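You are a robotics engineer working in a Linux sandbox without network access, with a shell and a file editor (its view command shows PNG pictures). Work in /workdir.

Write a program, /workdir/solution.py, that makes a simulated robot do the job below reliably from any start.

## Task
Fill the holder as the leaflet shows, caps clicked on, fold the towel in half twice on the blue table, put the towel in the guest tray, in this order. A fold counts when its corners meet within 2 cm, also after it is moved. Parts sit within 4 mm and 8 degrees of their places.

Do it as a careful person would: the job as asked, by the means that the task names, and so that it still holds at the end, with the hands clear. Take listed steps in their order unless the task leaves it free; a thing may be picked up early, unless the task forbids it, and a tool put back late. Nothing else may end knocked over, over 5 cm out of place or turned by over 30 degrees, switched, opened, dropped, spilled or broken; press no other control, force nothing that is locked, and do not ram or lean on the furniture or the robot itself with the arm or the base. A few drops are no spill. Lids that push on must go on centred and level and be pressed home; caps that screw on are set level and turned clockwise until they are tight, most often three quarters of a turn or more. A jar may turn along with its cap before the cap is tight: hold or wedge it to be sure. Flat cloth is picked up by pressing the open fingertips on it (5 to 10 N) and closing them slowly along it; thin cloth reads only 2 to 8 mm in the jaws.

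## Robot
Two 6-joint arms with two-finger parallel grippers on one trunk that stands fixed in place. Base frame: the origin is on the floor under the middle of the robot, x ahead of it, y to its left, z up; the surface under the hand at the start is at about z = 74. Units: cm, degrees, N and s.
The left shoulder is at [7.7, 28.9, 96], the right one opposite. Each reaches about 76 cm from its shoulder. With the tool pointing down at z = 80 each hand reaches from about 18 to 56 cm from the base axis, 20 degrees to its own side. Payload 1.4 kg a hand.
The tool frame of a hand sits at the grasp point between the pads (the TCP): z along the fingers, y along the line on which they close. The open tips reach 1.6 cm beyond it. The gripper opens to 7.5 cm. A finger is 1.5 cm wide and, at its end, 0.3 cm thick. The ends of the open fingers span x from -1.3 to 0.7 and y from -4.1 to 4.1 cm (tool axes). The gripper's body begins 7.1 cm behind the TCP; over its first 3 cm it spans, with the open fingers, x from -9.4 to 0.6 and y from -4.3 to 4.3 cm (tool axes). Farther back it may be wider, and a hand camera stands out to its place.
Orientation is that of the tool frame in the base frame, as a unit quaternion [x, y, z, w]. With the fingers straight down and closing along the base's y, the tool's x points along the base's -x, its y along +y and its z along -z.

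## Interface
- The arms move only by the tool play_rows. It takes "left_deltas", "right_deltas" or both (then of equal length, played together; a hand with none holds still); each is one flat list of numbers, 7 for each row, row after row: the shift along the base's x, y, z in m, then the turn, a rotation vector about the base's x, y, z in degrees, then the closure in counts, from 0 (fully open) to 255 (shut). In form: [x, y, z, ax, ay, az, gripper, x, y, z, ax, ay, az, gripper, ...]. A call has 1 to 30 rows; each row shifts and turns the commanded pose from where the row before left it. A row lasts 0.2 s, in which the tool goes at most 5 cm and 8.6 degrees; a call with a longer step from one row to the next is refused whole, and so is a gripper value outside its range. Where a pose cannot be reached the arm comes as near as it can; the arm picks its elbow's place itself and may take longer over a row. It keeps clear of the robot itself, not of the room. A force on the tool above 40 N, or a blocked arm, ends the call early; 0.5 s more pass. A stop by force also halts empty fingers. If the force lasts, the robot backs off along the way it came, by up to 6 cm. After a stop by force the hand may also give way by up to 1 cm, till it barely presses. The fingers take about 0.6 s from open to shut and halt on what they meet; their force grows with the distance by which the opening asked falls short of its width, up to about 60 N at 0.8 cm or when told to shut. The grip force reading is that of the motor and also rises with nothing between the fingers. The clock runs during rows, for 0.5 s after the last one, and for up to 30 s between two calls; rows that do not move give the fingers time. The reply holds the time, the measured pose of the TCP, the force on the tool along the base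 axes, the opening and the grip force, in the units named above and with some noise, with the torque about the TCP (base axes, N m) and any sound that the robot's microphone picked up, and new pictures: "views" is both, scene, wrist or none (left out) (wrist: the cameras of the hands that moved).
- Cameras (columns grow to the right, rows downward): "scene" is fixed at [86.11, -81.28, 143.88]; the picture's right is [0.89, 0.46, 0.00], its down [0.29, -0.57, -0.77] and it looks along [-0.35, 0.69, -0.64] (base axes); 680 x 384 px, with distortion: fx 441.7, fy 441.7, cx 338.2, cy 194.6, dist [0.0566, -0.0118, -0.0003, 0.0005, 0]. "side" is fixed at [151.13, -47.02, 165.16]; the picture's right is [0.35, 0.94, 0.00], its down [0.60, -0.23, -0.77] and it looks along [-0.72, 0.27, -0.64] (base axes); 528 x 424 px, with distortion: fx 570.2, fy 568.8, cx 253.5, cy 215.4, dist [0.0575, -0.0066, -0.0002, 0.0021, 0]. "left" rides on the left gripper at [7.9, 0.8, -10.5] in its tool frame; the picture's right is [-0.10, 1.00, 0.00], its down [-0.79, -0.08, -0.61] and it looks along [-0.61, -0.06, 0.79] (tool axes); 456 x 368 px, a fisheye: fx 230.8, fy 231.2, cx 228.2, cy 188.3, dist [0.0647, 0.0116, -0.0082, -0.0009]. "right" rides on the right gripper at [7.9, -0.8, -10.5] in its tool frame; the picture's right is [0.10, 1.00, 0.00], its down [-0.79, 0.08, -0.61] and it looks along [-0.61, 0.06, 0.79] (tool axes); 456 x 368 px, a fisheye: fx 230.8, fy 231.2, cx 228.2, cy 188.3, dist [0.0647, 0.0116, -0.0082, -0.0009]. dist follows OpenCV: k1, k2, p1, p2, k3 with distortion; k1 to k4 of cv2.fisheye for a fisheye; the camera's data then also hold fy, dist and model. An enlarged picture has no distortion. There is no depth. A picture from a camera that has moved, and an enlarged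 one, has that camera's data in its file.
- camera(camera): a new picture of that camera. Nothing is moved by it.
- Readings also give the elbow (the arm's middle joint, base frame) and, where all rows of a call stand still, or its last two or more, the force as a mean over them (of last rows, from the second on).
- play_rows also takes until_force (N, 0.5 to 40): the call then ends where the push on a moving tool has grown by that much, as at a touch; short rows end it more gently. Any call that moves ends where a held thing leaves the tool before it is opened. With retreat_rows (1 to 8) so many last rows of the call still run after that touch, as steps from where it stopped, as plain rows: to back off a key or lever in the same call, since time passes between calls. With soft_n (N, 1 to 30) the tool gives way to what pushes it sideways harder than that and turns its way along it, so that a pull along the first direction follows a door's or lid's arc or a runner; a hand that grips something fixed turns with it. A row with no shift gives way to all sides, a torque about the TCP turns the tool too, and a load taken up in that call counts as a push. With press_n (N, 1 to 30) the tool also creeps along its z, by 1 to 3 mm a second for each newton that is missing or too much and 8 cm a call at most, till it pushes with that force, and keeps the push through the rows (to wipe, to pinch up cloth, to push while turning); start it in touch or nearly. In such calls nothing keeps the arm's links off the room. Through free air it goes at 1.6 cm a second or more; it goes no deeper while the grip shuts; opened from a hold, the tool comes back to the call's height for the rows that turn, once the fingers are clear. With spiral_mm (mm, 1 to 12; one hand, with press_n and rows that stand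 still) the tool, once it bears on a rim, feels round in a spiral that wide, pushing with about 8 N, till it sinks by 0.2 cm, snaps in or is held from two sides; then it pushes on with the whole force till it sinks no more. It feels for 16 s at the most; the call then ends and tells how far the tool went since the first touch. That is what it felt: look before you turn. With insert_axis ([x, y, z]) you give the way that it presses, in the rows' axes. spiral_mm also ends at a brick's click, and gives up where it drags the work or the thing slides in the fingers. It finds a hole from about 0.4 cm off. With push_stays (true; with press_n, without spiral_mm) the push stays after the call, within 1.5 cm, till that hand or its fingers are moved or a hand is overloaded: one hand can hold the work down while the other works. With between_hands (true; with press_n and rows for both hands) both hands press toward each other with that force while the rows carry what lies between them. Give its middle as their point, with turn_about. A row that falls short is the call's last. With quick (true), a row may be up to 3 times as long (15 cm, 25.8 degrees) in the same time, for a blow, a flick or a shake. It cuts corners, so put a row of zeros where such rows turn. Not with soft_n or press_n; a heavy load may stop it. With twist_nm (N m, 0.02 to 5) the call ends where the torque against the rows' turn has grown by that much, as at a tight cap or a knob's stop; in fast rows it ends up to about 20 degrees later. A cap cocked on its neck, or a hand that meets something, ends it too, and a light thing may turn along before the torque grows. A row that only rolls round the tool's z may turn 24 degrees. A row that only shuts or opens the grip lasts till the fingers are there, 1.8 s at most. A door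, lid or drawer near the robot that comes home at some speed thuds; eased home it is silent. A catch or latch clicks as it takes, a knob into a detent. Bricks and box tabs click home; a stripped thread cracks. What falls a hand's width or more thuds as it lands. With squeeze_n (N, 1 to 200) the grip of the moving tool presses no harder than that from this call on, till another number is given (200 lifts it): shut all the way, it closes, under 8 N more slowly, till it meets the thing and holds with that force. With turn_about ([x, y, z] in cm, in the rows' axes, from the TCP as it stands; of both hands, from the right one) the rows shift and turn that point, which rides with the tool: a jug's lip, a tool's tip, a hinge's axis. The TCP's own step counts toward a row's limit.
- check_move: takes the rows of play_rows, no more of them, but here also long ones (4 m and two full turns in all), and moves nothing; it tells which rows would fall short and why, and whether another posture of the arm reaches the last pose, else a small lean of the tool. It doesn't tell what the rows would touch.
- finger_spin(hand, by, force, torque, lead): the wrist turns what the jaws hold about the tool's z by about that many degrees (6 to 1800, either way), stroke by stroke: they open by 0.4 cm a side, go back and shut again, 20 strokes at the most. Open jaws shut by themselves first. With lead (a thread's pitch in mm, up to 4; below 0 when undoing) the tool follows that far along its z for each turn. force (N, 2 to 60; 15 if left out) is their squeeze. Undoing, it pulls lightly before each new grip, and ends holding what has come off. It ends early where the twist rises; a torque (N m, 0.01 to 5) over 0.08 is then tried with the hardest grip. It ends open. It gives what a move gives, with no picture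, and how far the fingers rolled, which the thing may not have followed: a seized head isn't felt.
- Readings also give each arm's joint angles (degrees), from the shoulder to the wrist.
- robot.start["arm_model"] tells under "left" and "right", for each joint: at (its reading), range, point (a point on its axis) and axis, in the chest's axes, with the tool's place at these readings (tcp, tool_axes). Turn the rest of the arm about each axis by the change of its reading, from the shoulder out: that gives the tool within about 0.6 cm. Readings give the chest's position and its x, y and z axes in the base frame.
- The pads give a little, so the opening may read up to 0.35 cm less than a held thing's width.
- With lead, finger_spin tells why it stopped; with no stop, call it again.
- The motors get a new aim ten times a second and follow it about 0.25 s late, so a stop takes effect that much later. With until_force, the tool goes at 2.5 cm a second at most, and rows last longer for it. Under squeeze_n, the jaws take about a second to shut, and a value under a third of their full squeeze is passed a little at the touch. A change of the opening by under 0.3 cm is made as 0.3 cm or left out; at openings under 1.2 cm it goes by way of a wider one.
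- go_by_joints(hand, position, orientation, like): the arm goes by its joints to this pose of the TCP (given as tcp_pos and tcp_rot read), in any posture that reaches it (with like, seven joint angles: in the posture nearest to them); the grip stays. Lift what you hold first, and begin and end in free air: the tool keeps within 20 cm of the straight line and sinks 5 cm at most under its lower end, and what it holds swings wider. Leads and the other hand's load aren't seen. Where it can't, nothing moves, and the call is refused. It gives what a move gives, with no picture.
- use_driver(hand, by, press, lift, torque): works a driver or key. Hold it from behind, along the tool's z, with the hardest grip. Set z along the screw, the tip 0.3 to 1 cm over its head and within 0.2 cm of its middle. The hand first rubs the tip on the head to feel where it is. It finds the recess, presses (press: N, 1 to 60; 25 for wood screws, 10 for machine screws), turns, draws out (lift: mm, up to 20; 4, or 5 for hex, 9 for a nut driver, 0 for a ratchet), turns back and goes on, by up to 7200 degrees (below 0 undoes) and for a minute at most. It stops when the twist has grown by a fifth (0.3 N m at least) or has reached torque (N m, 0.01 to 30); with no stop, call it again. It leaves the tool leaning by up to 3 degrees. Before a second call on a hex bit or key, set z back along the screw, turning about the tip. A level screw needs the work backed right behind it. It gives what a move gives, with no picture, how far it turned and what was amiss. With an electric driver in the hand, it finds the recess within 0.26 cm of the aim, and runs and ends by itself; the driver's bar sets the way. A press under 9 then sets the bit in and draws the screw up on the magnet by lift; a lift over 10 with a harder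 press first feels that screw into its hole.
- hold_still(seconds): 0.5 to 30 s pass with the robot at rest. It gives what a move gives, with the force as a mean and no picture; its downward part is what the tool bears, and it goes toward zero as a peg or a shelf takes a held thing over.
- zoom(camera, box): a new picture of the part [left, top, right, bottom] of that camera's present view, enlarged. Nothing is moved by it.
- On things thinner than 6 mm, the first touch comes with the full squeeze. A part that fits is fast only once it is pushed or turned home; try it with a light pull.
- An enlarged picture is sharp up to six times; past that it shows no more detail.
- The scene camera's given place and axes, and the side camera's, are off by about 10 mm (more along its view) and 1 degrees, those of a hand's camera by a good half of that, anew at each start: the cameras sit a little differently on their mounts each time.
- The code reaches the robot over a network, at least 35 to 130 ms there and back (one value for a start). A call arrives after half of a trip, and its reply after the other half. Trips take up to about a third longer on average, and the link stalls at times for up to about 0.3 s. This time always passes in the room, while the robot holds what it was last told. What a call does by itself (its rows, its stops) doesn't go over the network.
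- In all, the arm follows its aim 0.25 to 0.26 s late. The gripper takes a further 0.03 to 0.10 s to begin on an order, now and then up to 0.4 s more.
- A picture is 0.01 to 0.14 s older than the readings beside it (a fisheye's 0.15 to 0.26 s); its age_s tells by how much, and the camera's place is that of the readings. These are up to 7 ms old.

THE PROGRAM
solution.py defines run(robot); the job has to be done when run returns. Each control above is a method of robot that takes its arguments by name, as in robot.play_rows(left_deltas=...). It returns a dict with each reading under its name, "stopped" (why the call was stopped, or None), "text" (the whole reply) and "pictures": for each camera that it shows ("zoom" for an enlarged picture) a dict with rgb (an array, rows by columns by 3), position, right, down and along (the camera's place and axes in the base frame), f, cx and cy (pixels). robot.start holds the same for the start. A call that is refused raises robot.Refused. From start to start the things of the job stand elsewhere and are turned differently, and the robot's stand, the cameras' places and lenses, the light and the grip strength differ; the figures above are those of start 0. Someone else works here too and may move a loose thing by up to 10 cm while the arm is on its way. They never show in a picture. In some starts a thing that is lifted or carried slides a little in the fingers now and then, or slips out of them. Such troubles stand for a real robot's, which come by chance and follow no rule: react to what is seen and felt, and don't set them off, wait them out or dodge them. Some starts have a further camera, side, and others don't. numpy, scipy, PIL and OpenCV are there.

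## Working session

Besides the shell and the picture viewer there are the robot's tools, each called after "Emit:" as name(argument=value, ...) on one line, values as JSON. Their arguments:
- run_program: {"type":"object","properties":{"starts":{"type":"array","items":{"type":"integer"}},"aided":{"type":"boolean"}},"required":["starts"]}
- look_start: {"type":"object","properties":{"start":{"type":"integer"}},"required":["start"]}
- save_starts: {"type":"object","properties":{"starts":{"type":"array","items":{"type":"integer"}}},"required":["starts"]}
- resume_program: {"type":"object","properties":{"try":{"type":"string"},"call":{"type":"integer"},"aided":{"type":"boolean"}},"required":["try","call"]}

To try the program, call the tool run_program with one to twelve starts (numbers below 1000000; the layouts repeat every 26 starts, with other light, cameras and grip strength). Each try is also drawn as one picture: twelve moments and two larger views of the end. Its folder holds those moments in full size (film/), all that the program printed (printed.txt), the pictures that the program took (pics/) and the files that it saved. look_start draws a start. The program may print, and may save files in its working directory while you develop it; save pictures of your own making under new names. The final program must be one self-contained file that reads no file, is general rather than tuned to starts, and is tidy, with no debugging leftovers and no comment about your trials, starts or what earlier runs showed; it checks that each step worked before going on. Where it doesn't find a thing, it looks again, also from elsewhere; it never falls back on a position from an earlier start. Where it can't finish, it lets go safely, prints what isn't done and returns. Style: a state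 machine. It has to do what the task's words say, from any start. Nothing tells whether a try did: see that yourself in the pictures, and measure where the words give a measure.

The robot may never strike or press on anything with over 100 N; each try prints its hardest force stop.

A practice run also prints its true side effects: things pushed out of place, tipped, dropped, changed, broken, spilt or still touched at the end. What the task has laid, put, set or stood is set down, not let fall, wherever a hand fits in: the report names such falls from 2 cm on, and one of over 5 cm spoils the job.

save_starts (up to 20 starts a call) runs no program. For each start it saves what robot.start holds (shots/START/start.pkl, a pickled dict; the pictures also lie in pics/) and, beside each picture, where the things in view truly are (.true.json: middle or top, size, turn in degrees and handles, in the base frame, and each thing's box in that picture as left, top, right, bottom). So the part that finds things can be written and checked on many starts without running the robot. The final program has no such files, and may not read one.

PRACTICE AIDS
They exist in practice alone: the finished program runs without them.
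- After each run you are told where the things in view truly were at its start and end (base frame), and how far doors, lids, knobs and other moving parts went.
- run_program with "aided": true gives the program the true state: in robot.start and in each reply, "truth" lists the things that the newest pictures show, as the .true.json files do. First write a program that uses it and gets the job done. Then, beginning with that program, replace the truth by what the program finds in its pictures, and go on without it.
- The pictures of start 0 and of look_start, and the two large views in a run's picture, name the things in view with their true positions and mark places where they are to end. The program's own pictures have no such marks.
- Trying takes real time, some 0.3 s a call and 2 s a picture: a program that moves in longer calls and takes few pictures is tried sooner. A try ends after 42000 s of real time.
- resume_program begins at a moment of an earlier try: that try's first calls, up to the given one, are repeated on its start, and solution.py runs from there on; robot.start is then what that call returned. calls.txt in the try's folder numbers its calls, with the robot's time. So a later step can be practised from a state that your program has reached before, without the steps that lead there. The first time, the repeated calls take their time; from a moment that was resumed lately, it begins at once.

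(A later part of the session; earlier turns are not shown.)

```bash
cd /workdir; cat src/j_job.py
```

```text
# ---------------------------------------------------------------------------------------------
# The state machine
# ---------------------------------------------------------------------------------------------

MOST_UNFOLDINGS = 50
MOST_TRIES = 4
MOST_TROUBLES = 25
MOST_PICKS = 60
SHORT_SEARCH, LONG_SEARCH = 12, 50


class Job:
    def __init__(self, robot):
        self.link = Link(robot)
        self.scene, self.arms = unknown_scene(self.link)
        self.way = self.missing = None
        self.troubles = self.searches = self.picks = self.shifts = self.folds = self.refolds = self.tries = 0
        self.towel = self.tips = self.top = self.ends = self.open_side = self.laid_at = None
        self.spread_site = self.fold_site = self.lane = None
        self.unfoldings, self.let_go_at = [], []
        self.surveyed = False
        self.chance = np.random.default_rng(0)

    def survey(self):
        """Maps the table with all cameras and calibrates the arms on it."""
        scene, arms = self.scene, self.arms = unknown_scene(self.link)
        views = []
        for camera in self.link.fixed_cameras:
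            views.append(scene.view(camera, self.link.picture(camera)))
            scene.observe(views[-1])
        views += [arm.look() for arm in arms]
        for ahead in grid([45], [0, 25, -25], [TABLE_Z]):
            views += look_with_either(arms, ahead, 0.3) if scene.holder_mark is None else []
        if scene.holder_mark is None:
            raise Trouble('the holder is not to be seen')
        scene.find_fixtures(views)
        for arm in arms[::-1]:
            arm.other.park()
            holder = place(scene.holder)
            things = np.mean([scene.foot(thing) for thing in scene.things if thing.support > 0.45] or [holder], 0)
            targets = [things, holder] if arm.hand == 'left' else [holder, carry(scene.holder, [20, -12, 0])]
            views += filter(None, (look_at(arm, target) for target in (targets + [(things + holder) / 2]) * 2))
        scene.find_fixtures(views)
        if scene.table is None or scene.tray is None or len(scene.last_known) > 2:
            raise Trouble('the pictures give no clear map of the table')
        self.surveyed = True
        return 'choose'

    @property
    def wanted(self):
        """The kinds of bottle that are not yet in the holder, the far end first."""
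        return [kind for kind in BOTTLES[::-1] if not self.scene.seated(kind)]

    @property
    def uncapped(self):
        return [bottle for bottle in map(self.scene.seated, BOTTLES[3::-1]) if bottle and not bottle.capped]

    def target(self, kind):
        """Where a thing of this kind goes next, and the bottle that a cap would go on."""
        if kind != CAP:
            return self.scene.hole(kind), None
        return self.scene.foot(self.uncapped[0]) + CAP_SEAT * UP, self.uncapped[0]

    def choose(self):
        """Bottles first, then caps. A thing that cannot soon be found or gripped waits till the rest is done."""
        scene, stages = self.scene, (self.wanted, [CAP] * bool(self.uncapped))
        if not any(stages):
            return 'inspect'
        if self.picks >= MOST_PICKS:
            return 'give_up'
        self.missing = next((kind for kinds in stages for kind in kinds if not scene.loose(kind)), None)
        for kinds in stages:
            if self.missing in kinds and self.searches < SHORT_SEARCH:
                return 'search'
            ways = (plan_carry(self.arms, thing, *self.target(kind)) for kind in kinds for thing in scene.loose(kind))
            self.way = min(filter(None, ways), key=lambda way: way.cost - way.thing.urgency, default=None)
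            if self.way:
                return 'pick'
        return 'work_free' if self.missing is None else 'search'

    def search(self):
        """Takes another look at a doubtful sighting, lengthwise if the thing lies, or else at unseen table."""
        scene, thing = self.scene, self.scene.doubtful(self.missing)
        self.searches += 1
        if self.searches > SHORT_SEARCH + 8 * bool(thing) and not self.shifts:
            return 'shift_towel'
        target = carry(scene.pose(thing), middle_of(thing.kind)) if thing else scene.place_to_search(self.missing)
        if target is None or self.searches > LONG_SEARCH:
            return 'give_up' if self.searches > SHORT_SEARCH else 'choose'
        if thing:
            thing.checks += 1
        end_unclear = thing and not thing.oriented
        if not (end_unclear and look_with_either(self.arms, target, 1.0, CLOSE_VIEW, level(scene.heading(thing)))):
            look_with_either(self.arms, target, 1.0 if thing else 0.3)
        return 'choose'

    def work_free(self):
        """None of the things that are left can be gripped: one is drawn into the open, or the towel is taken away."""
        scene = self.scene
        thing = self.chance.choice([thing for kind in self.wanted + [CAP] for thing in scene.loose(kind)])
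        strokes = [stroke for arm in self.arms for stroke in rake_strokes(arm, thing)]
        self.picks, self.searches = self.picks + 3, 0
        if self.shifts < 2 and scene.heap_gap(scene.foot(thing) + UP) < (3 if strokes else 7):
            return 'shift_towel'
        if strokes:
            rake(thing, *min(strokes, key=lambda stroke: stroke[0])[1:])
        else:
            scene.lose(thing, scene.foot(thing))
        return 'choose'

    def pick(self):
        self.picks, self.searches = self.picks + 1, 0
        self.way.thing.failures += 1
        pick_up(self.way)
        return 'put'

    def put(self):
        if not self.way.final:
            set_down(self.way)
        elif self.way.thing.kind == CAP:
            press_cap(self.way, self.target(CAP)[1])
        else:
            seat_bottle(self.way)
        return 'choose'

    def recover(self):
        """After trouble: find out what the hands still hold, get clear of the work and look."""
        self.lay_towel_down()
        self.unfoldings.append('setback')
        for arm in self.arms:
            if arm.load and self.way.snapped:
                self.target(CAP)[1].capped = True
                let_go(arm)
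            arm.rise()
            if arm.load and not arm.has_load:
                self.scene.lose(arm.load, load_foot(arm))
                arm.load = None
            if arm.load:
                return 'replan'
        return 'survey' if not self.surveyed else 'choose' if self.scene.sought else 'view_towel'

    def lay_towel_down(self):
        """A towel that is left hanging might slide off the table, so one hand lays it out as after a shake."""
        holding = [arm for arm in self.arms if holds_cloth(arm)]
        hangs = self.lane is not None and any(nip_of(arm)[2] > TABLE_Z + 14 for arm in holding)
        course = plan_rescue(holding, self.lane) if hangs else None
        if course:
            course.arm.other.grip(4.2, 3)
            course.arm.other.park()
            sweep({course.arm: course.poses()})
            release([course.arm])
            self.laid_at, self.tries = self.lane.mean(0), MOST_TRIES
        elif any(map(pinching, self.arms)):
            put_down(list(filter(pinching, self.arms)))

    def replan(self):
        """The hand still holds its load: it tries once more, then sets the thing down to grip it anew."""
        way, arm = self.way, self.way.arm
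        check_load(arm)
        target, bottle = self.target(arm.load.kind)
        held = {(arm, way.slant): (0, way.pick)}
        again = cheapest_carry(way.thing, held, target, grasp_options([arm], arm.load.kind, target, 1.0, [bottle]), True)
        if again is None or way.setbacks:
            again = relay([arm], way.thing, held) or relay([arm], way.thing, held, None, 90) or again
        if again is None:
            raise Trouble(f'there is no place for the {NAMES[arm.load.kind]}')
        self.way, again.setbacks = again, way.setbacks + 1
        return 'put'

    def look_at_towel(self):
        scene = self.scene
        around = self.towel.middle if self.towel else scene.heap.mean(0) if len(scene.heap) else spot_towel(self.arms)
        around, self.laid_at = at_height(around, TABLE_Z) if self.laid_at is None else self.laid_at, None
        self.towel = survey_towel(self.arms, around, 2 ** self.folds)
        return self.towel

    def best_tips(self):
        """The towel's tips, those first that are most like corners; chance keeps a vain try from repeating."""
        return sorted(self.tips, key=lambda tip: self.chance.normal(0, 0.1) + 0.5 * self.just_held(tip)
                      - tip.likeness - norm(tip.point - self.towel.middle) / 25)

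    def just_held(self, tip):
        return any(norm((tip.point - nip)[:2]) < 8 for nip in self.let_go_at)

    @property
    def stuck(self):
        """Whether the last two tries have both ended in a setback."""
        return self.unfoldings[-3:].count('setback') > 1

    def shift_towel(self):
        """A thing that is nowhere to be seen may lie under the towel, and one beside it may be out of the fingers' reach."""
        scene, towel = self.scene, self.look_at_towel()
        self.tips = towel.tips()
        lanes = carry(sites(scene, 28, 16)[0], [(8, 9, 0), (8, -9, 0)])
        lanes = lanes[np.argsort(abs(norm(lanes.mean(1) - towel.middle) - 30) + abs(scene.inset(lanes) - 19).max(1))[:3]]
        course = plan_shake(self.arms, self.best_tips(), lanes)
        if course is None:
            raise Trouble('no tip of the towel is within reach')
        shake_out(course, towel)
        self.shifts, self.laid_at = self.shifts + 1, lanes[0].mean(0)
        scene.find_heap(self.look_at_towel().views + fixed_views(self.link, scene))
        for kind in self.wanted + [CAP]:
            scene.search_anew(kind, towel.middle)
        return 'choose'

    def inspect(self):
        """Looks whether the holder is filled as it should be; from then on only the towel and the tray matter."""
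        scene = self.scene
        views = [view for kind in (ORANGE, PINK) for view in look_with_either(self.arms, scene.hole(kind) + 4 * UP, 0.5)]
        for bottle in map(scene.seated, BOTTLES):
            if scene.absent(views, bottle):
                scene.lose(bottle, scene.foot(bottle))
                return 'choose'
        scene.things, scene.sought = [thing for thing in scene.things if thing.seated], ()
        self.troubles, self.unfoldings = 0, []
        look_at_tray(self.arms)
        return 'view_towel'

    def view_towel(self):
        """Judges from the towel's outline how far the folding has got. An untidy towel is opened and folded again."""
        towel = self.look_at_towel()
        if self.scene.tray_moved(towel.views) or self.fold_site is None:
            self.spread_site, self.fold_site = spreading_site(self.arms), folding_site(self.arms)
            self.lane = shaking_lane(self.scene, *self.spread_site)
        self.tips, self.top = towel.tips(), None
        if self.folds:
            near_side, depth, length, least_depth = towel.box(self.open_side)
            self.ends = Corner.pair(near_side, length)[::self.fold_site[1]]
            in_tray = self.scene.within_tray(towel.points).min() > -2
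            leeway = 1.5 + in_tray + 0.3 * self.refolds
            neat = (least_depth > SHORT / 2 - 0.8 * leeway and depth < FOLDED_DEPTH + 0.7 * in_tray + leeway
                    and self.tries < MOST_TRIES)
            if neat and self.folds == 2 and abs(length - LONG / 2 - 0.5) < leeway:
                return 'finish' if in_tray else 'stow'
            if neat and abs(length - LONG - 1) < leeway:
                self.folds = 1
                return 'fold_across'
            self.refolds += 1
            self.top = LAYER * np.clip(round(LONG * SHORT / towel.area), 2, 4) + TRAY_FLOOR * in_tray
        self.folds = self.tries = 0
        if len(self.unfoldings) >= MOST_UNFOLDINGS:
            return 'give_up'
        return 'shake_out' if self.top else 'fold_lengthwise'

    def shake_out(self):
        """A towel that is folded, or that has stayed doubled through an earlier shake, is taken by its top layer."""
        top = self.top or 2 * LAYER * (self.unfoldings.count('shake') % 2)
        tips = self.best_tips()
        course = plan_shake(self.arms, tips, [self.lane], top) or plan_shake(self.arms, tips, halves(self.lane), top)
        if course is None and self.unfoldings[-3:] == ['setback'] * 3:
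            return 'give_up'
        if course is None:
            raise Trouble('no tip of the towel is within reach')
        self.unfoldings.append('shake')
        self.let_go_at = [place(course.poses()[0])]
        shake_out(course, self.towel)
        self.laid_at, self.let_go_at = self.lane.mean(0), []
        return 'view_towel'

    def spread_out(self):
        """Lifts the towel by two tips that lie far apart; those that hung lowest the last time are the surest."""
        site, depth = self.spread_site
        least = 0.1 if self.unfoldings[-1:] == ['shake'] else 0.65
        pairs = [pair for pair in combinations(self.tips, 2) if norm(pair[0].point - pair[1].point) > SHORT + 3
                 and self.towel.promise(*pair) > (2 if all(map(self.just_held, pair)) else least)]
        uphill = site[:3, 0] * 0.03 * (self.unfoldings[-1:] != ['shake'])
        pairs.sort(key=lambda pair: (pair[0].point + pair[1].point) @ uphill - self.towel.promise(*pair)
                   + self.chance.normal(0, 0.05))
        plans = (plan_spread(self.arms, pair, site) for pair in pairs)
        courses = next(filter(None, plans), None) if 'shake' in self.unfoldings[-5:] and not self.stuck else None
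        if courses is None:
            return 'shake_out'
        self.unfoldings.append('spread')
        self.let_go_at = [place(course.poses()[0]) for course in courses]
        spread_out(courses, self.towel, site, depth)
        self.let_go_at = [nip_of(arm) for arm in self.arms]
        self.laid_at = carry(site, [depth / 2, 0, 0])
        return 'view_towel'

    def fold_lengthwise(self):
        site, flap_side = self.fold_site
        worth_trying = self.towel.area > 0.45 * LONG * SHORT and self.unfoldings[-3:] != ['fold'] * 3 and not self.stuck
        least = 0.85 - 0.01 * len(self.unfoldings)
        plan = plan_fold(self.arms, self.towel, self.best_tips(), site, least) if worth_trying else None
        if plan is None:
            return 'spread_out'
        self.unfoldings.append('fold')
        edge = fold_lengthwise(*plan, site, flap_side, least + 0.1)
        if edge is None:
            lay_out(plan[0], *self.spread_site)
            self.let_go_at = [nip_of(arm) for arm in self.arms]
            self.laid_at = carry(self.spread_site[0], [SHORT / 2, 0, 0])
        else:
            self.folds, self.open_side, self.laid_at = 1, azimuth(edge[:3, 0]), carry(edge, [SHORT / 4, 0, 0])
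        return 'view_towel'

    def fold_across(self):
        self.tries += 1
        fold_across(self.arms, *self.ends)
        self.tries = 0
        self.folds, self.laid_at = 2, carry(self.ends[1].pose, [SHORT / 4, -self.ends[1].side * LONG / 4, 0])
        return 'view_towel'

    def stow(self):
        corner = self.ends[1]
        self.tries += 1
        look_at_tray(self.arms)
        arm, stance = take_stack(self.arms, corner)
        self.open_side = lay_stack(arm, corner.side, stance)
        self.tries, self.laid_at = 0, place(self.scene.tray) + 0.8 * UP
        return 'view_towel'

    def finish(self):
        self.withdraw()
        print('Done: the holder is filled and the folded towel lies in the tray.')

    def give_up(self):
        self.withdraw()
        for kind in BOTTLES:
            bottle = self.scene.seated(kind)
            if bottle is None:
                print(f'Not done: the {NAMES[kind]} is not in the holder.')
            if kind != PURPLE and not (bottle and bottle.capped):
                print(f'Not done: the {NAMES[kind]} has no cap on.')
        print('Not done: the towel does not lie neatly folded in the tray.')

    def withdraw(self):
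        """Sets down what the hands still hold and takes them away from the work."""
        for arm in self.arms:
            try:
                if arm.load or pinching(arm):
                    put_down([arm])
                arm.park()
            except Trouble as trouble:
                print(f'The {arm.hand} arm stays where it is: {trouble}.')

    STATES = ('survey', 'choose', 'search', 'pick', 'put', 'recover', 'replan', 'work_free', 'shift_towel', 'inspect',
              'view_towel', 'shake_out', 'spread_out', 'fold_lengthwise', 'fold_across', 'stow', 'finish', 'give_up')

    def work(self, state):
        """Runs the states, each of which names the next one."""
        while state in self.STATES:
            try:
                state = getattr(self, state)()
            except Trouble as trouble:
                print(f'Setback in {state}: {trouble}.')
                self.troubles += 1
                state = 'recover' if self.troubles < MOST_TROUBLES else 'give_up'


def run(robot):
    Job(robot).work('survey')
```

```bash
cd /workdir; cat src/i_folding.py
```

```text
# ---------------------------------------------------------------------------------------------
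# Handling the towel
# ---------------------------------------------------------------------------------------------

# How far the upper corners are set back from the lower ones, along and outward, at the end that stays and at the flap.
SETBACKS = np.array([(-0.1, -0.35), (0.6, -1.1)])
FLIP_LEAN = 10
RETRY_LEANS = (0, 4, -4, 8)


def nip_of(arm):
    return place(arm.pose @ shift(NIP))


def pinching(arm):
    return arm.load is None and arm.closure > 250


def holds_cloth(arm):
    return pinching(arm) and arm.gap > 0.01 and arm.reading('finger_force') > 1.5


def check_hold(arms):
    if not all(map(holds_cloth, arms)):
        raise Trouble('the towel has slipped from the fingers')


def fine_way(arm, poses):
    """The fingertips' way, as read, in straight legs on which the wrist's joints turn evenly and so keep to their ranges."""
    def quartered(points):
        return np.r_[np.concatenate(np.linspace(points[:-1], points[1:], 4, endpoint=False, axis=1)), points[-1:]]

    way = arm.linkage.tool(quartered(np.r_[[arm.linkage.solve(arm.command)[0]], arm.aim_for(np.array(poses))]))
    way = np.r_[[arm.command], way[1:]] @ shift(NIP)
    way[:, :3, 3] = quartered(place(way[::4]))
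    return way


def sweep(paths, speed=3.0, held=True):
    """Leads the fingertips of one hand or both through their poses, in step."""
    ways = {arm: fine_way(arm, poses) for arm, poses in paths.items()}
    steps = np.array([difference(way[:-1], way[1:]) for way in ways.values()])
    time = np.r_[0, np.cumsum(np.maximum(norm(steps[..., :3]) / speed, norm(steps[..., 3:]) / 7).max(0) + 1e-6)]
    moments = np.interp(eased(int(np.ceil(1.32 * time[-1]))) * time[-1], time, np.arange(len(time)))
    legs = np.minimum(moments.astype(int), len(time) - 2)
    rows = {arm: arm.rows(np.concatenate([between(way[leg], way[leg + 1], [moment - leg]) for leg, moment in zip(legs, moments)])
                          @ shift(-NIP)) for arm, way in ways.items()}
    reply = next(iter(paths)).link.play(rows)
    if reply['stopped']:
        raise Trouble(f'the hands stopped: {reply["stopped"]}')
    if held:
        check_hold(paths)


def note_lag(arms):
    """The lag that friction has left will be much the same after a further move in the same direction."""
    for arm in arms:
        arm.lag = (arm.linkage.solve(arm.command)[0] - arm.reach(arm.pose)[0]).clip(-2 * PLAY, 2 * PLAY)


def sight_corner(arm, corner, layers, reach=2.5):
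    """Looks where a corner lies. If the picture of the strip ends short of it, the opposite corner tells."""
    view = arm.look()
    seen = corner.fitted([view], layers, reach)
    if layers == 2 and view.label_at(carry(seen.pose, [-0.5, 0, 1])) == UNSEEN:
        seen = corner.opposite().fitted([view], layers, reach).opposite()
    if seen.score < FLAT - 0.15:
        raise Trouble('a corner of the towel does not lie as it did')
    return seen


class Pinch:
    """A hand that takes the hem beside a corner. It looks from the first pose and pinches in the stance of the second."""

    def __init__(self, arm, grip, corner, poses, facing=0):
        self.arm, self.grip, self.corner, self.facing, self.outlook = arm, grip, corner, facing, poses[0]
        self.stance = inverse(corner.hem(facing).frames(grip.start)[1]) @ poses[1]
        self.planned_heading, self.poses, self.stray = corner.heading, None, None

    def aim(self):
        self.corner = sight_corner(self.arm, self.corner, self.grip.layers)

    def leeways(self, poses):
        """What a pinch leaves to spare: in the joints' ranges, and beside the bottles."""
        angles, slack = self.arm.reach(np.r_[poses, raised(poses[:1], 4)])
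        centres, radii = self.arm.balls(angles, self.grip.opening)
        return slack.min(), (self.arm.scene.things_gap(centres) - radii).min() - 0.3

    def hover(self):
        """Brings the open fingertips just over the hem. After a miss the hand leans a little otherwise."""
        arm, grip = self.arm, self.grip
        arm.rise()
        arm.travel(self.outlook, grip.opening)
        self.aim()
        rows = grip.outer_finger + (0, 0, 0, RETRY_LEANS[arm.misses % 4], 0)
        hems = [Corner(shift(self.corner.point) @ turn(2, heading), self.corner.side).hem(self.facing)
                for heading in (self.corner.heading, self.planned_heading)]
        ways = [np.c_[rows[:, :3], np.minimum(rows[:, 3], grip.lean + more)] for more in (15, 7, 0)]
        choices = [hem.frames(way) @ shift(np.outer(grip.gaps / 2, [0, -hem.side, 0])) @ turn(1, tilt) @ self.stance
                   for tilt in (0, -7, 7) for hem in hems for way in ways]
        self.poses = max(choices, key=lambda poses: min(0.5, *self.leeways(poses)))
        if self.leeways(self.poses)[1] < -0.3:
            raise Trouble('the towel lies too close to the bottles')
        arm.line(raised(self.poses[0], 4))
        arm.approach(raised(self.poses[0], 1.8))

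    def pressing(self):
        """The rows that set the fingertips down and press, and those that close them slowly."""
        arm, grip = self.arm, self.grip
        touch = arm.bearing(self.poses[0], NIP, 0)
        poses = np.array([arm.bearing(pose, NIP, grip.press) for pose in self.poses])
        down = np.r_[between(arm.command, touch, [0, 0.4, 0.75, 1]), between(touch, poses[0], [0, 0.5, 1])]
        return arm.rows(down), arm.rows(np.r_[poses, poses[[-1, -1]]], np.r_[grip.gaps[1:], 0, 0])

    def note_stray(self):
        """How far along the hem and outward the fingertips have come down beside their aim."""
        hem = self.corner.hem(self.facing)
        along, outward, _ = (nip_of(self.arm) - carry(self.poses[0], NIP)) @ hem.pose[:3, :3]
        self.stray = np.array([along, hem.side * outward, 0, 0, 0])


class TipPinch(Pinch):
    """A hand that takes the tip at which a course begins; after a miss it tries farther in, or for the top layer lower down."""

    def __init__(self, course, footprint):
        super().__init__(course.arm, course.grip, course.hem, course.poses()[[2, 0]])
        self.footprint = footprint

    def aim(self):
        if self.poses is None:
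            if not self.footprint.still_there(self.arm.look()):
                raise Trouble('the towel has been moved')
        elif self.grip is TOP_GRIP:
            self.corner = Corner(raised(self.corner.pose, -0.6), self.corner.side)
        else:
            self.corner = self.corner.moved(0, -0.7)


def take_hold(*pinches):
    link = pinches[0].arm.link
    for _ in range(3):
        for pinch in sorted(pinches, key=lambda pinch: pinch.arm.parked):
            pinch.hover()
        arms = [pinch.arm for pinch in pinches]
        down, closing = zip(*(pinch.pressing() for pinch in pinches))
        if link.play(dict(zip(arms, down)), squeeze_n=200)['stopped']:
            raise Trouble('the fingers have met something on their way down')
        for pinch in pinches:
            pinch.note_stray()
        if link.play(dict(zip(arms, closing)))['stopped']:
            link.play({arm: [[0, 0, 0, 0, 0, 0, 255]] for arm in arms})
        for arm, pinch in zip(arms, pinches):
            arm.misses = 0 if holds_cloth(arm) and arm.gap > pinch.grip.bulk else arm.misses + 1
        pinches = [pinch for pinch in pinches if pinch.arm.misses]
        if not pinches:
            return
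        for pinch in pinches:
            pinch.arm.grip(1.5)
    raise Trouble('the fingers have missed the towel')


def release(arms, opening=3.0, ways_out=None):
    """Opens slowly, so that the hem unbends, draws the fingers out from under it and goes up."""
    for _ in range(3):
        rows = {arm: np.c_[np.zeros((6, 6)), np.linspace(arm.closure, closure_for(opening), 7)[1:]] for arm in arms}
        if not arms[0].link.play(rows)['stopped']:
            break
    if ways_out:
        sweep(dict(zip(arms, ways_out)), 1.0, held=False)
    for arm in arms:
        arm.rise(1.5)


def stretch(arms):
    """Draws the hands apart till the towel is taut between them, and eases off. Gives their distance."""
    left, right = arms
    way = unit((nip_of(left) - nip_of(right)) * (1, 1, 0))

    def widen(by):
        left.link.play({arm: [np.r_[way * by / 400 * arm.linkage.side, 0, 0, 0, 255]] * 2 for arm in arms})
        check_hold(arms)
        return norm(nip_of(left) - nip_of(right))

    spans = [0, widen(1.5)]
    while spans[-1] - spans[-2] > 0.8 and spans[-1] < DIAGONAL - 3:
        spans.append(widen(1.5))
    return spans[-1] - 0.3


def spread_out(courses, footprint, site, depth):
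    take_hold(*(TipPinch(course, footprint) for course in courses))
    sweep({course.arm: course.poses()[1:] for course in courses})
    lay_out(courses, site, depth)


def lay_out(holds, site, depth):
    """Draws the towel taut as it hangs at the end of these courses, and lays it out away from the robot."""
    arms = [hold.arm for hold in holds]
    courses = plan_laying(holds, site, depth, stretch(arms))
    sweep({course.arm: course.poses()[:1] for course in courses})
    sweep({course.arm: course.poses()[1:] for course in courses}, 2.5)
    release(arms)


def shake_out(course, footprint):
    """Lets the towel hang from one hand, which untangles it, and lays it down at full length."""
    arm, poses = course.arm, course.poses()
    arm.other.park()
    take_hold(TipPinch(course, footprint))
    sweep({arm: poses[1:7]}, 4)
    sweep({arm: poses[7:]})
    release([arm])


def fold_lengthwise(courses, corners, site, flap_side, least):
    """Hangs the towel from the ends of a long edge, lays half of it down and sets these corners on the lower ones.

    The upper half will run on the inside of the second fold, so it is set back a little from the flap's end.
    Gives the middle of the strip's open side; if the lower edge does not come to lie flat, the towel is left hanging.
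    """
    arms = [course.arm for course in courses]
    pinches = [Pinch(course.arm, HEM_GRIP, corner, course.poses(), course.facing) for course, corner in zip(courses, corners)]
    take_hold(*pinches)
    sweep({course.arm: course.poses()[2:len(PEEL) + 1] for course in courses})
    lower = Corner.pair(site, LONG + 0.6)

    def follow(rows, speed, setbacks=SETBACKS):
        ends = [corner.moved(*setback) for corner, setback in zip(lower, setbacks[::-flap_side])]
        sweep({course.arm: hem_course(course.arm, course.facing, (end, rows + pinch.stray)).poses(course.costs.argmin())
               for course, pinch, end in zip(courses, pinches, ends)}, speed)

    follow(FIRST_FOLD[:-4], 2, 0 * SETBACKS)
    for look in range(4):
        seen = [corner.fitted([arm.look()], 1, 4 if look else 6, 20) for arm, corner in zip(arms, lower)]
        length = norm(seen[0].point - seen[1].point)
        hung_short = not look and carry(inverse(site), place(edge_between(*seen)))[0] > 3
        if min(corner.score for corner in seen) < least or abs(length - LONG) > 1.5 or hung_short:
            follow(FIRST_FOLD[[-7, -9, 0]], 2)
            return None
        expected, lower = lower, Corner.pair(edge_between(*seen), length)
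        if look and max(norm(corner.point - before.point) for corner, before in zip(lower, expected)) < 1:
            break
        follow(FIRST_FOLD[[-4]], 1.5, 0 * SETBACKS)
    follow(FIRST_FOLD[-3:-1], 1.5)
    note_lag(arms)
    follow(FIRST_FOLD[-1:], 1)
    release(arms)
    return edge_between(*lower)


def fold_across(arms, flap, end):
    """Flips one end of the strip onto the other. The pinch drags the strip, so half way the hand looks where that end lies."""
    course = cheapest(Course.along(arm, STRIP_GRIP.opening, (flap, SECOND_FOLD)) for arm in arms)
    arm, pinch = course.arm, Pinch(course.arm, STRIP_GRIP, flap, course.poses())
    arm.other.park()
    take_hold(pinch)

    def arc_to(corner):
        arc, landing = SECOND_FOLD[2:], Corner(corner.pose, flap.side).moved(-0.3, LONG)
        from_flap, to_end = pinch.corner.frames(arc), landing.frames(arc + pinch.stray * (1, -1, 0, 0, 0))
        shares = np.linspace(0, 1.1, len(arc)).clip(0, 1)
        frames = np.concatenate([between(a, b, [share]) for a, b, share in zip(from_flap, to_end, shares)])
        way = Course(arm, frames @ turn(0, flap.side * FLIP_LEAN * shares), arc[:, 4], 3, leans=flap.side * LEANS[2:])
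        return way.poses(course.costs.argmin())

    end = end.moved(0, -2.3)
    sweep({arm: arc_to(end)[:7]}, 2.5)
    arm.catch_up()
    end = sight_corner(arm, end, 2, 4)
    poses = arc_to(end)
    sweep({arm: poses[7:-2]}, 2)
    note_lag([arm])
    sweep({arm: poses[-2:-1]}, 1.5)
    release([arm], 3.0, [poses[-1:]])


def take_stack(arms, corner):
    """Lifts the folded towel by the end with its corners. Gives the arm and its stance."""
    courses = [Course.along(arm, STACK_GRIP.opening, (corner, LIFT_STACK)) for arm in arms]
    costs = np.array([course.costs + Berth(course.arm, corner.side).costs for course in courses])
    index, stance = np.unravel_index(costs.argmin(), costs.shape)
    if np.isinf(costs.min()):
        raise Trouble('no arm reaches from the towel to the tray')
    arm, poses = arms[index], courses[index].poses(stance)
    arm.other.park()
    take_hold(Pinch(arm, STACK_GRIP, corner, poses))
    sweep({arm: poses[2:]})
    arm.catch_up()
    return arm, stance


def lay_stack(arm, side, stance):
    """Swings the hanging stack over the tray and lays it in. Gives the heading of its short edges."""
    scene = arm.scene
    for _ in range(3):
        poses, corner = Berth(arm, side).plan(stance)
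        sweep({arm: swing_to(arm, poses[0])})
        if not scene.tray_moved([arm.look()] + fixed_views(arm.link, scene)):
            break
    sweep({arm: poses[1:-1]}, 2)
    release([arm], 3.0, [poses[-1:]])
    return corner.heading


def put_down(arms):
    """Brings whatever the hands still hold well over the table, lowers it as far as there is room, and lets go of it."""
    paths = {}
    for arm in arms:
        height = max(0, (load_foot(arm)[2] if arm.load else nip_of(arm)[2] - 3) - TABLE_Z)
        inward = np.clip(17 - arm.scene.inset(nip_of(arm)), 0, 2 * height) * arm.scene.table[:3, 1]
        paths[arm] = [arm.pose]
        for step in (inward * (arm.load is None), -height * UP):
            way = shift(np.linspace(0, step, 24)) @ paths[arm][-1]
            paths[arm].append(way[np.argmin(np.r_[np.isfinite(effort(arm, way[1:], 3.5)), False])])
    try:
        sweep(paths, held=False)
    finally:
        for arm in arms:
            arm.load = None
        release(arms, 4.2)
```

```bash
cd /workdir; cat src/g_towel.py
```

```text
# ---------------------------------------------------------------------------------------------
# Seeing the towel
# ---------------------------------------------------------------------------------------------

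LONG, SHORT = 39.5, 26.0
DIAGONAL = np.hypot(LONG, SHORT)
FOLDED_DEPTH = 12.55
LAYER = 0.7
CELL = 0.25
# The least score of a corner that lies flat.
FLAT = 0.68
# How far from a corner the long edge is pinched.
INSET = 1.8
BANDS = np.array([0.15, 0.45, 0.9])


def disc(radius):
    return cv2.getStructuringElement(cv2.MORPH_ELLIPSE, (2 * round(radius / CELL) + 1,) * 2)


def corner_plan(side):
    """A square tip of cloth on the bare table, with a white stripe that runs beside its short edge."""
    def band(sign):
        return np.r_[grid(np.arange(1, 7.5), sign * BANDS), grid(-sign * BANDS, [-1, -2, -3, -4, -8.5, -9.5])]

    plan = [(np.array([[0.5, -0.5], [0.5, -1], [1, -0.5]]), {YELLOW: 0.1, TABLE: -0.1}),
            (band(-1), {YELLOW: 0.35, TABLE: -0.35}), (band(1), {YELLOW: -0.35, TABLE: 0.35}),
            (grid([0.9, 1.8, 2.7, 3.6], -np.linspace(4.4, 7.9, 8)), {WHITE: 0.6, OTHER: 0.6, TABLE: -0.3})]
    return [(points * (1, side), worth) for points, worth in plan]


class Corner:
    """A corner that lies flat. Its x runs along the short edge; side is 1 if the cloth lies right of that."""

    def __init__(self, pose, side, score=0.0):
        self.pose, self.side, self.score = pose, side, score
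        self.point, self.heading = place(pose), azimuth(pose[..., :3, 0])

    @classmethod
    def pair(cls, middle, length=LONG):
        """The left and the right end of an edge."""
        return [cls(middle @ shift([0, side * length / 2, 0]), side) for side in (1, -1)]

    def moved(self, along, outward):
        return Corner(self.pose @ shift([along, self.side * outward, 0]), self.side, self.score)

    def opposite(self):
        """Once the towel is folded: the corner at the other end of the short edge."""
        return Corner(self.pose @ shift([FOLDED_DEPTH, 0, 0]) @ turn(2, 180), -self.side, self.score)

    def points_to(self, point):
        """By how many degrees its long edge misses a point."""
        return abs(wrap(azimuth(point - self.point) - self.heading + 90 * self.side))

    def hem(self, facing):
        """Axes for a pinch across the short edge (0), or across the long one by a hand that faces left (1) or right (-1)."""
        return Corner(self.pose @ shift([0, -self.side * INSET, 0]) @ turn(2, 90 * facing), facing) if facing else self

    def frames(self, stroke):
        """Frames for the fingertips from rows of: way along the short edge, way outward, height and lean."""
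        return self.pose[..., None, :, :] @ shift(stroke[:, :3] * (1, self.side, 1)) @ turn(0, -self.side * stroke[:, 3])

    def fitted(self, views, layers=1, reach=2.5, swing=12):
        """The corner as the pictures show it, less the flank of a pile that is seen from the side."""
        z, template = TABLE_Z + LAYER * (layers - 0.5), corner_plan(self.side)
        plan, _ = match_plan(views, z, template, self.point, reach, self.heading + np.arange(-swing, swing + 1, 4), 0.3)
        plan, score = match_plan(views, z, template, plan, 0.5, plan[2] + np.arange(-4, 5), 0.1)
        ahead, aside, above = carry(inverse(flat_pose(*plan)), views[0].eye)
        flank = 0.85 * (layers - 1) / above
        return Corner(flat_pose(*plan), self.side, score).moved(flank * max(-ahead, 0), -flank * max(self.side * aside, 0))


def edge_between(left, right):
    """The middle of the edge between two corners, with x square to it."""
    return flat_pose(*(left.point + right.point)[:2] / 2, azimuth(left.point - right.point) - 90)


class Tip:
    """A place where the towel's outline juts out: perhaps one of its corners."""

    def __init__(self, footprint, point, fill):
        self.point, self.fill = at_height(point, TABLE_Z), fill
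        self.outward = azimuth(point - footprint.points[norm(footprint.points - point) < 5].mean(0))
        guesses = [Corner(flat_pose(*point[:2], self.outward - 135 * side), side) for side in (1, -1)]
        self.corner = max((guess.fitted(footprint.views, 1, 1.5, 20) for guess in guesses), key=lambda corner: corner.score)
        self.striped = footprint.stripe(self.corner, 6.0)

    @property
    def flat(self):
        return self.corner.score > FLAT and self.striped > 0.6 and self.fill > 0.25

    @property
    def likeness(self):
        """How much it looks like a corner, from 0 to 1."""
        return 1.0 if self.flat else np.clip((0.4 - self.fill) * 4, 0, 0.6) + 0.2 * max(self.striped, 0)


class Footprint:
    """The towel from above, as the part of a plane that all pictures show covered by it."""

    def __init__(self, views, around, z):
        axis = np.arange(-45, 45, CELL)
        self.views, self.cells = views, grid(axis + around[0], axis + around[1], [z]).reshape(len(axis), len(axis), 3)
        labels = np.array([view.label_at(self.cells) for view in views])
        sights, bare = (labels < DARK).sum(0), np.isin(labels, (TABLE, BROWN)).any(0)
        yellow = ((labels == YELLOW).sum(0) > 0.4 * sights) & ~bare
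        yellow = cv2.morphologyEx(yellow.astype(np.uint8), cv2.MORPH_OPEN, disc(0.25))
        cloth = cv2.morphologyEx(yellow, cv2.MORPH_CLOSE, disc(2.0)) & ~bare
        count, parts, stats, _ = cv2.connectedComponentsWithStats(cloth)
        self.mask = ndimage.binary_fill_holes(parts == (1 + stats[1:, 4].argmax() if count > 1 else -1))
        self.white = np.isin(labels, (WHITE, OTHER)).sum(0) > 0.4 * sights
        self.points = self.cells[self.mask]
        self.area = len(self.points) * CELL ** 2
        self.hidden = self.cells[(cv2.dilate(self.mask.astype(np.uint8), disc(1.5)) > 0) & (sights == 0)]

    @property
    def middle(self):
        return at_height(self.points.mean(0), TABLE_Z)

    def tips(self):
        fills = cv2.filter2D(self.mask.astype(np.float32), -1, disc(4) / disc(4).sum())
        outline = max(cv2.findContours(self.mask.astype(np.uint8), cv2.RETR_EXTERNAL, cv2.CHAIN_APPROX_NONE)[0], key=len)
        columns, rows = outline[:, 0].T
        fills = ndimage.gaussian_filter1d(fills[rows, columns], 1.5, mode='wrap')
        jutting = (fills == ndimage.minimum_filter1d(fills, 25, mode='wrap')) & (fills < 0.42)
        return [Tip(self, point, fill) for point, fill in zip(self.cells[rows, columns][jutting], fills[jutting])]

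    def box(self, heading):
        """The tightest rectangle round it: the middle of its near side, its depth and length; and the towel's least depth."""
        frames = turn(2, heading + np.arange(-44, 45, 0.5))
        frame = frames[np.ptp(carry(inverse(frames), self.points[::3]), axis=1)[:, :2].prod(1).argmin()]
        ahead, aside, _ = carry(inverse(frame), self.points).T
        counts, borders = np.histogram(aside, 6, (aside.min() + 2, aside.max() - 2))
        near = frame @ shift([ahead.min(), (aside.min() + aside.max()) / 2, TABLE_Z])
        return near, np.ptp(ahead), np.ptp(aside), counts.min() * CELL ** 2 / (borders[1] - borders[0])

    def still_there(self, view):
        core = self.cells[cv2.erode(self.mask.astype(np.uint8), disc(1.0)) > 0]
        labels = view.label_at(core)
        return np.sum(labels == TABLE) < 0.05 * np.sum(labels < DARK) + 100

    def stripe(self, corner, distance):
        """How plainly a white stripe meets a corner's long edge at about this distance from it."""
        aside = np.arange(-4, 4.1, 0.4)
        lines = carry(corner.pose, grid(np.arange(-0.5, 9, CELL), -corner.side * (distance + aside), [0]))
        index = tuple(np.round((lines - self.cells[0, 0])[:, :2] / CELL).astype(int).clip(0, len(self.cells) - 1).T)
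        cloth, white = (layer[index].reshape(-1, len(aside)) for layer in (self.mask, self.white))
        inward = np.cumsum(cloth, 0) * CELL
        whiteness = (cloth & white & (inward > 0.5) & (inward <= 4.5)).sum(0) * CELL / 4
        return whiteness[abs(aside) < 1.7].max() - np.median(whiteness)

    def promise(self, *tips):
        """How well the towel is likely to hang from two tips: best from the ends of a long edge that lies on top."""
        span = norm(tips[0].point - tips[1].point)
        value = (min(span, 44) - 38) / 10 + (tips[0].likeness + tips[1].likeness) / 2
        for tip, other in (tips, tips[::-1]):
            if tip.flat and tip.corner.points_to(other.point) < 18 and span < LONG + 1.5:
                side = tip.corner.side
                edge = Corner(flat_pose(*tip.point[:2], azimuth(other.point - tip.point) + 90 * side), side)
                return value + np.clip(3 * (self.stripe(edge, LONG / 2 - 0.5) - 0.3), -0.6, 1.5 * other.likeness)
        return value


def survey_towel(arms, around, layers):
    """Looks down on the towel from two places, and again wherever its outline is hidden."""
    aside = arms[0].scene.table[:3, 0] * (9 if layers < 4 else 3)
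    in_tray = arms[0].scene.within_tray(around) > 3
    views, targets = fixed_views(arms[0].link, arms[0].scene) if in_tray else [], [around - aside, around + aside]
    for _ in range(3):
        for target in targets:
            views += look_with_either(arms, target, 0.0, WIDE_VIEW, UP)
        footprint = Footprint(views or fixed_views(arms[0].link, arms[0].scene), around, around[2] + LAYER * layers / 2)
        if footprint.area < 100:
            around, views = spot_towel(arms), []
            targets = [around - aside, around + aside]
        elif len(footprint.hidden) * CELL ** 2 > 3:
            targets = footprint.hidden[np.argsort(footprint.hidden @ aside)[[0, -1]]]
        else:
            break
    if footprint.area < 100:
        raise Trouble('the towel is not to be seen')
    return footprint


def fixed_views(link, scene):
    return [scene.view(camera, link.picture(camera)) for camera in link.fixed_cameras]


def look_at_tray(arms):
    scene = arms[0].scene
    views = look_with_either(arms, place(scene.tray), 0.0, WIDE_VIEW, UP) + fixed_views(arms[0].link, scene)
    if not scene.find_tray(views, place(scene.tray), 14):
        raise Trouble('the tray is not to be seen')


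def spot_towel(arms):
    """Where the fixed cameras show the towel."""
    link, scene = arms[0].link, arms[0].scene
    footprint = Footprint(fixed_views(link, scene), carry(scene.holder, [0, -15, 0]), TABLE_Z + 1)
    if footprint.area < 20:
        raise Trouble('the towel is not to be seen')
    return footprint.middle
```

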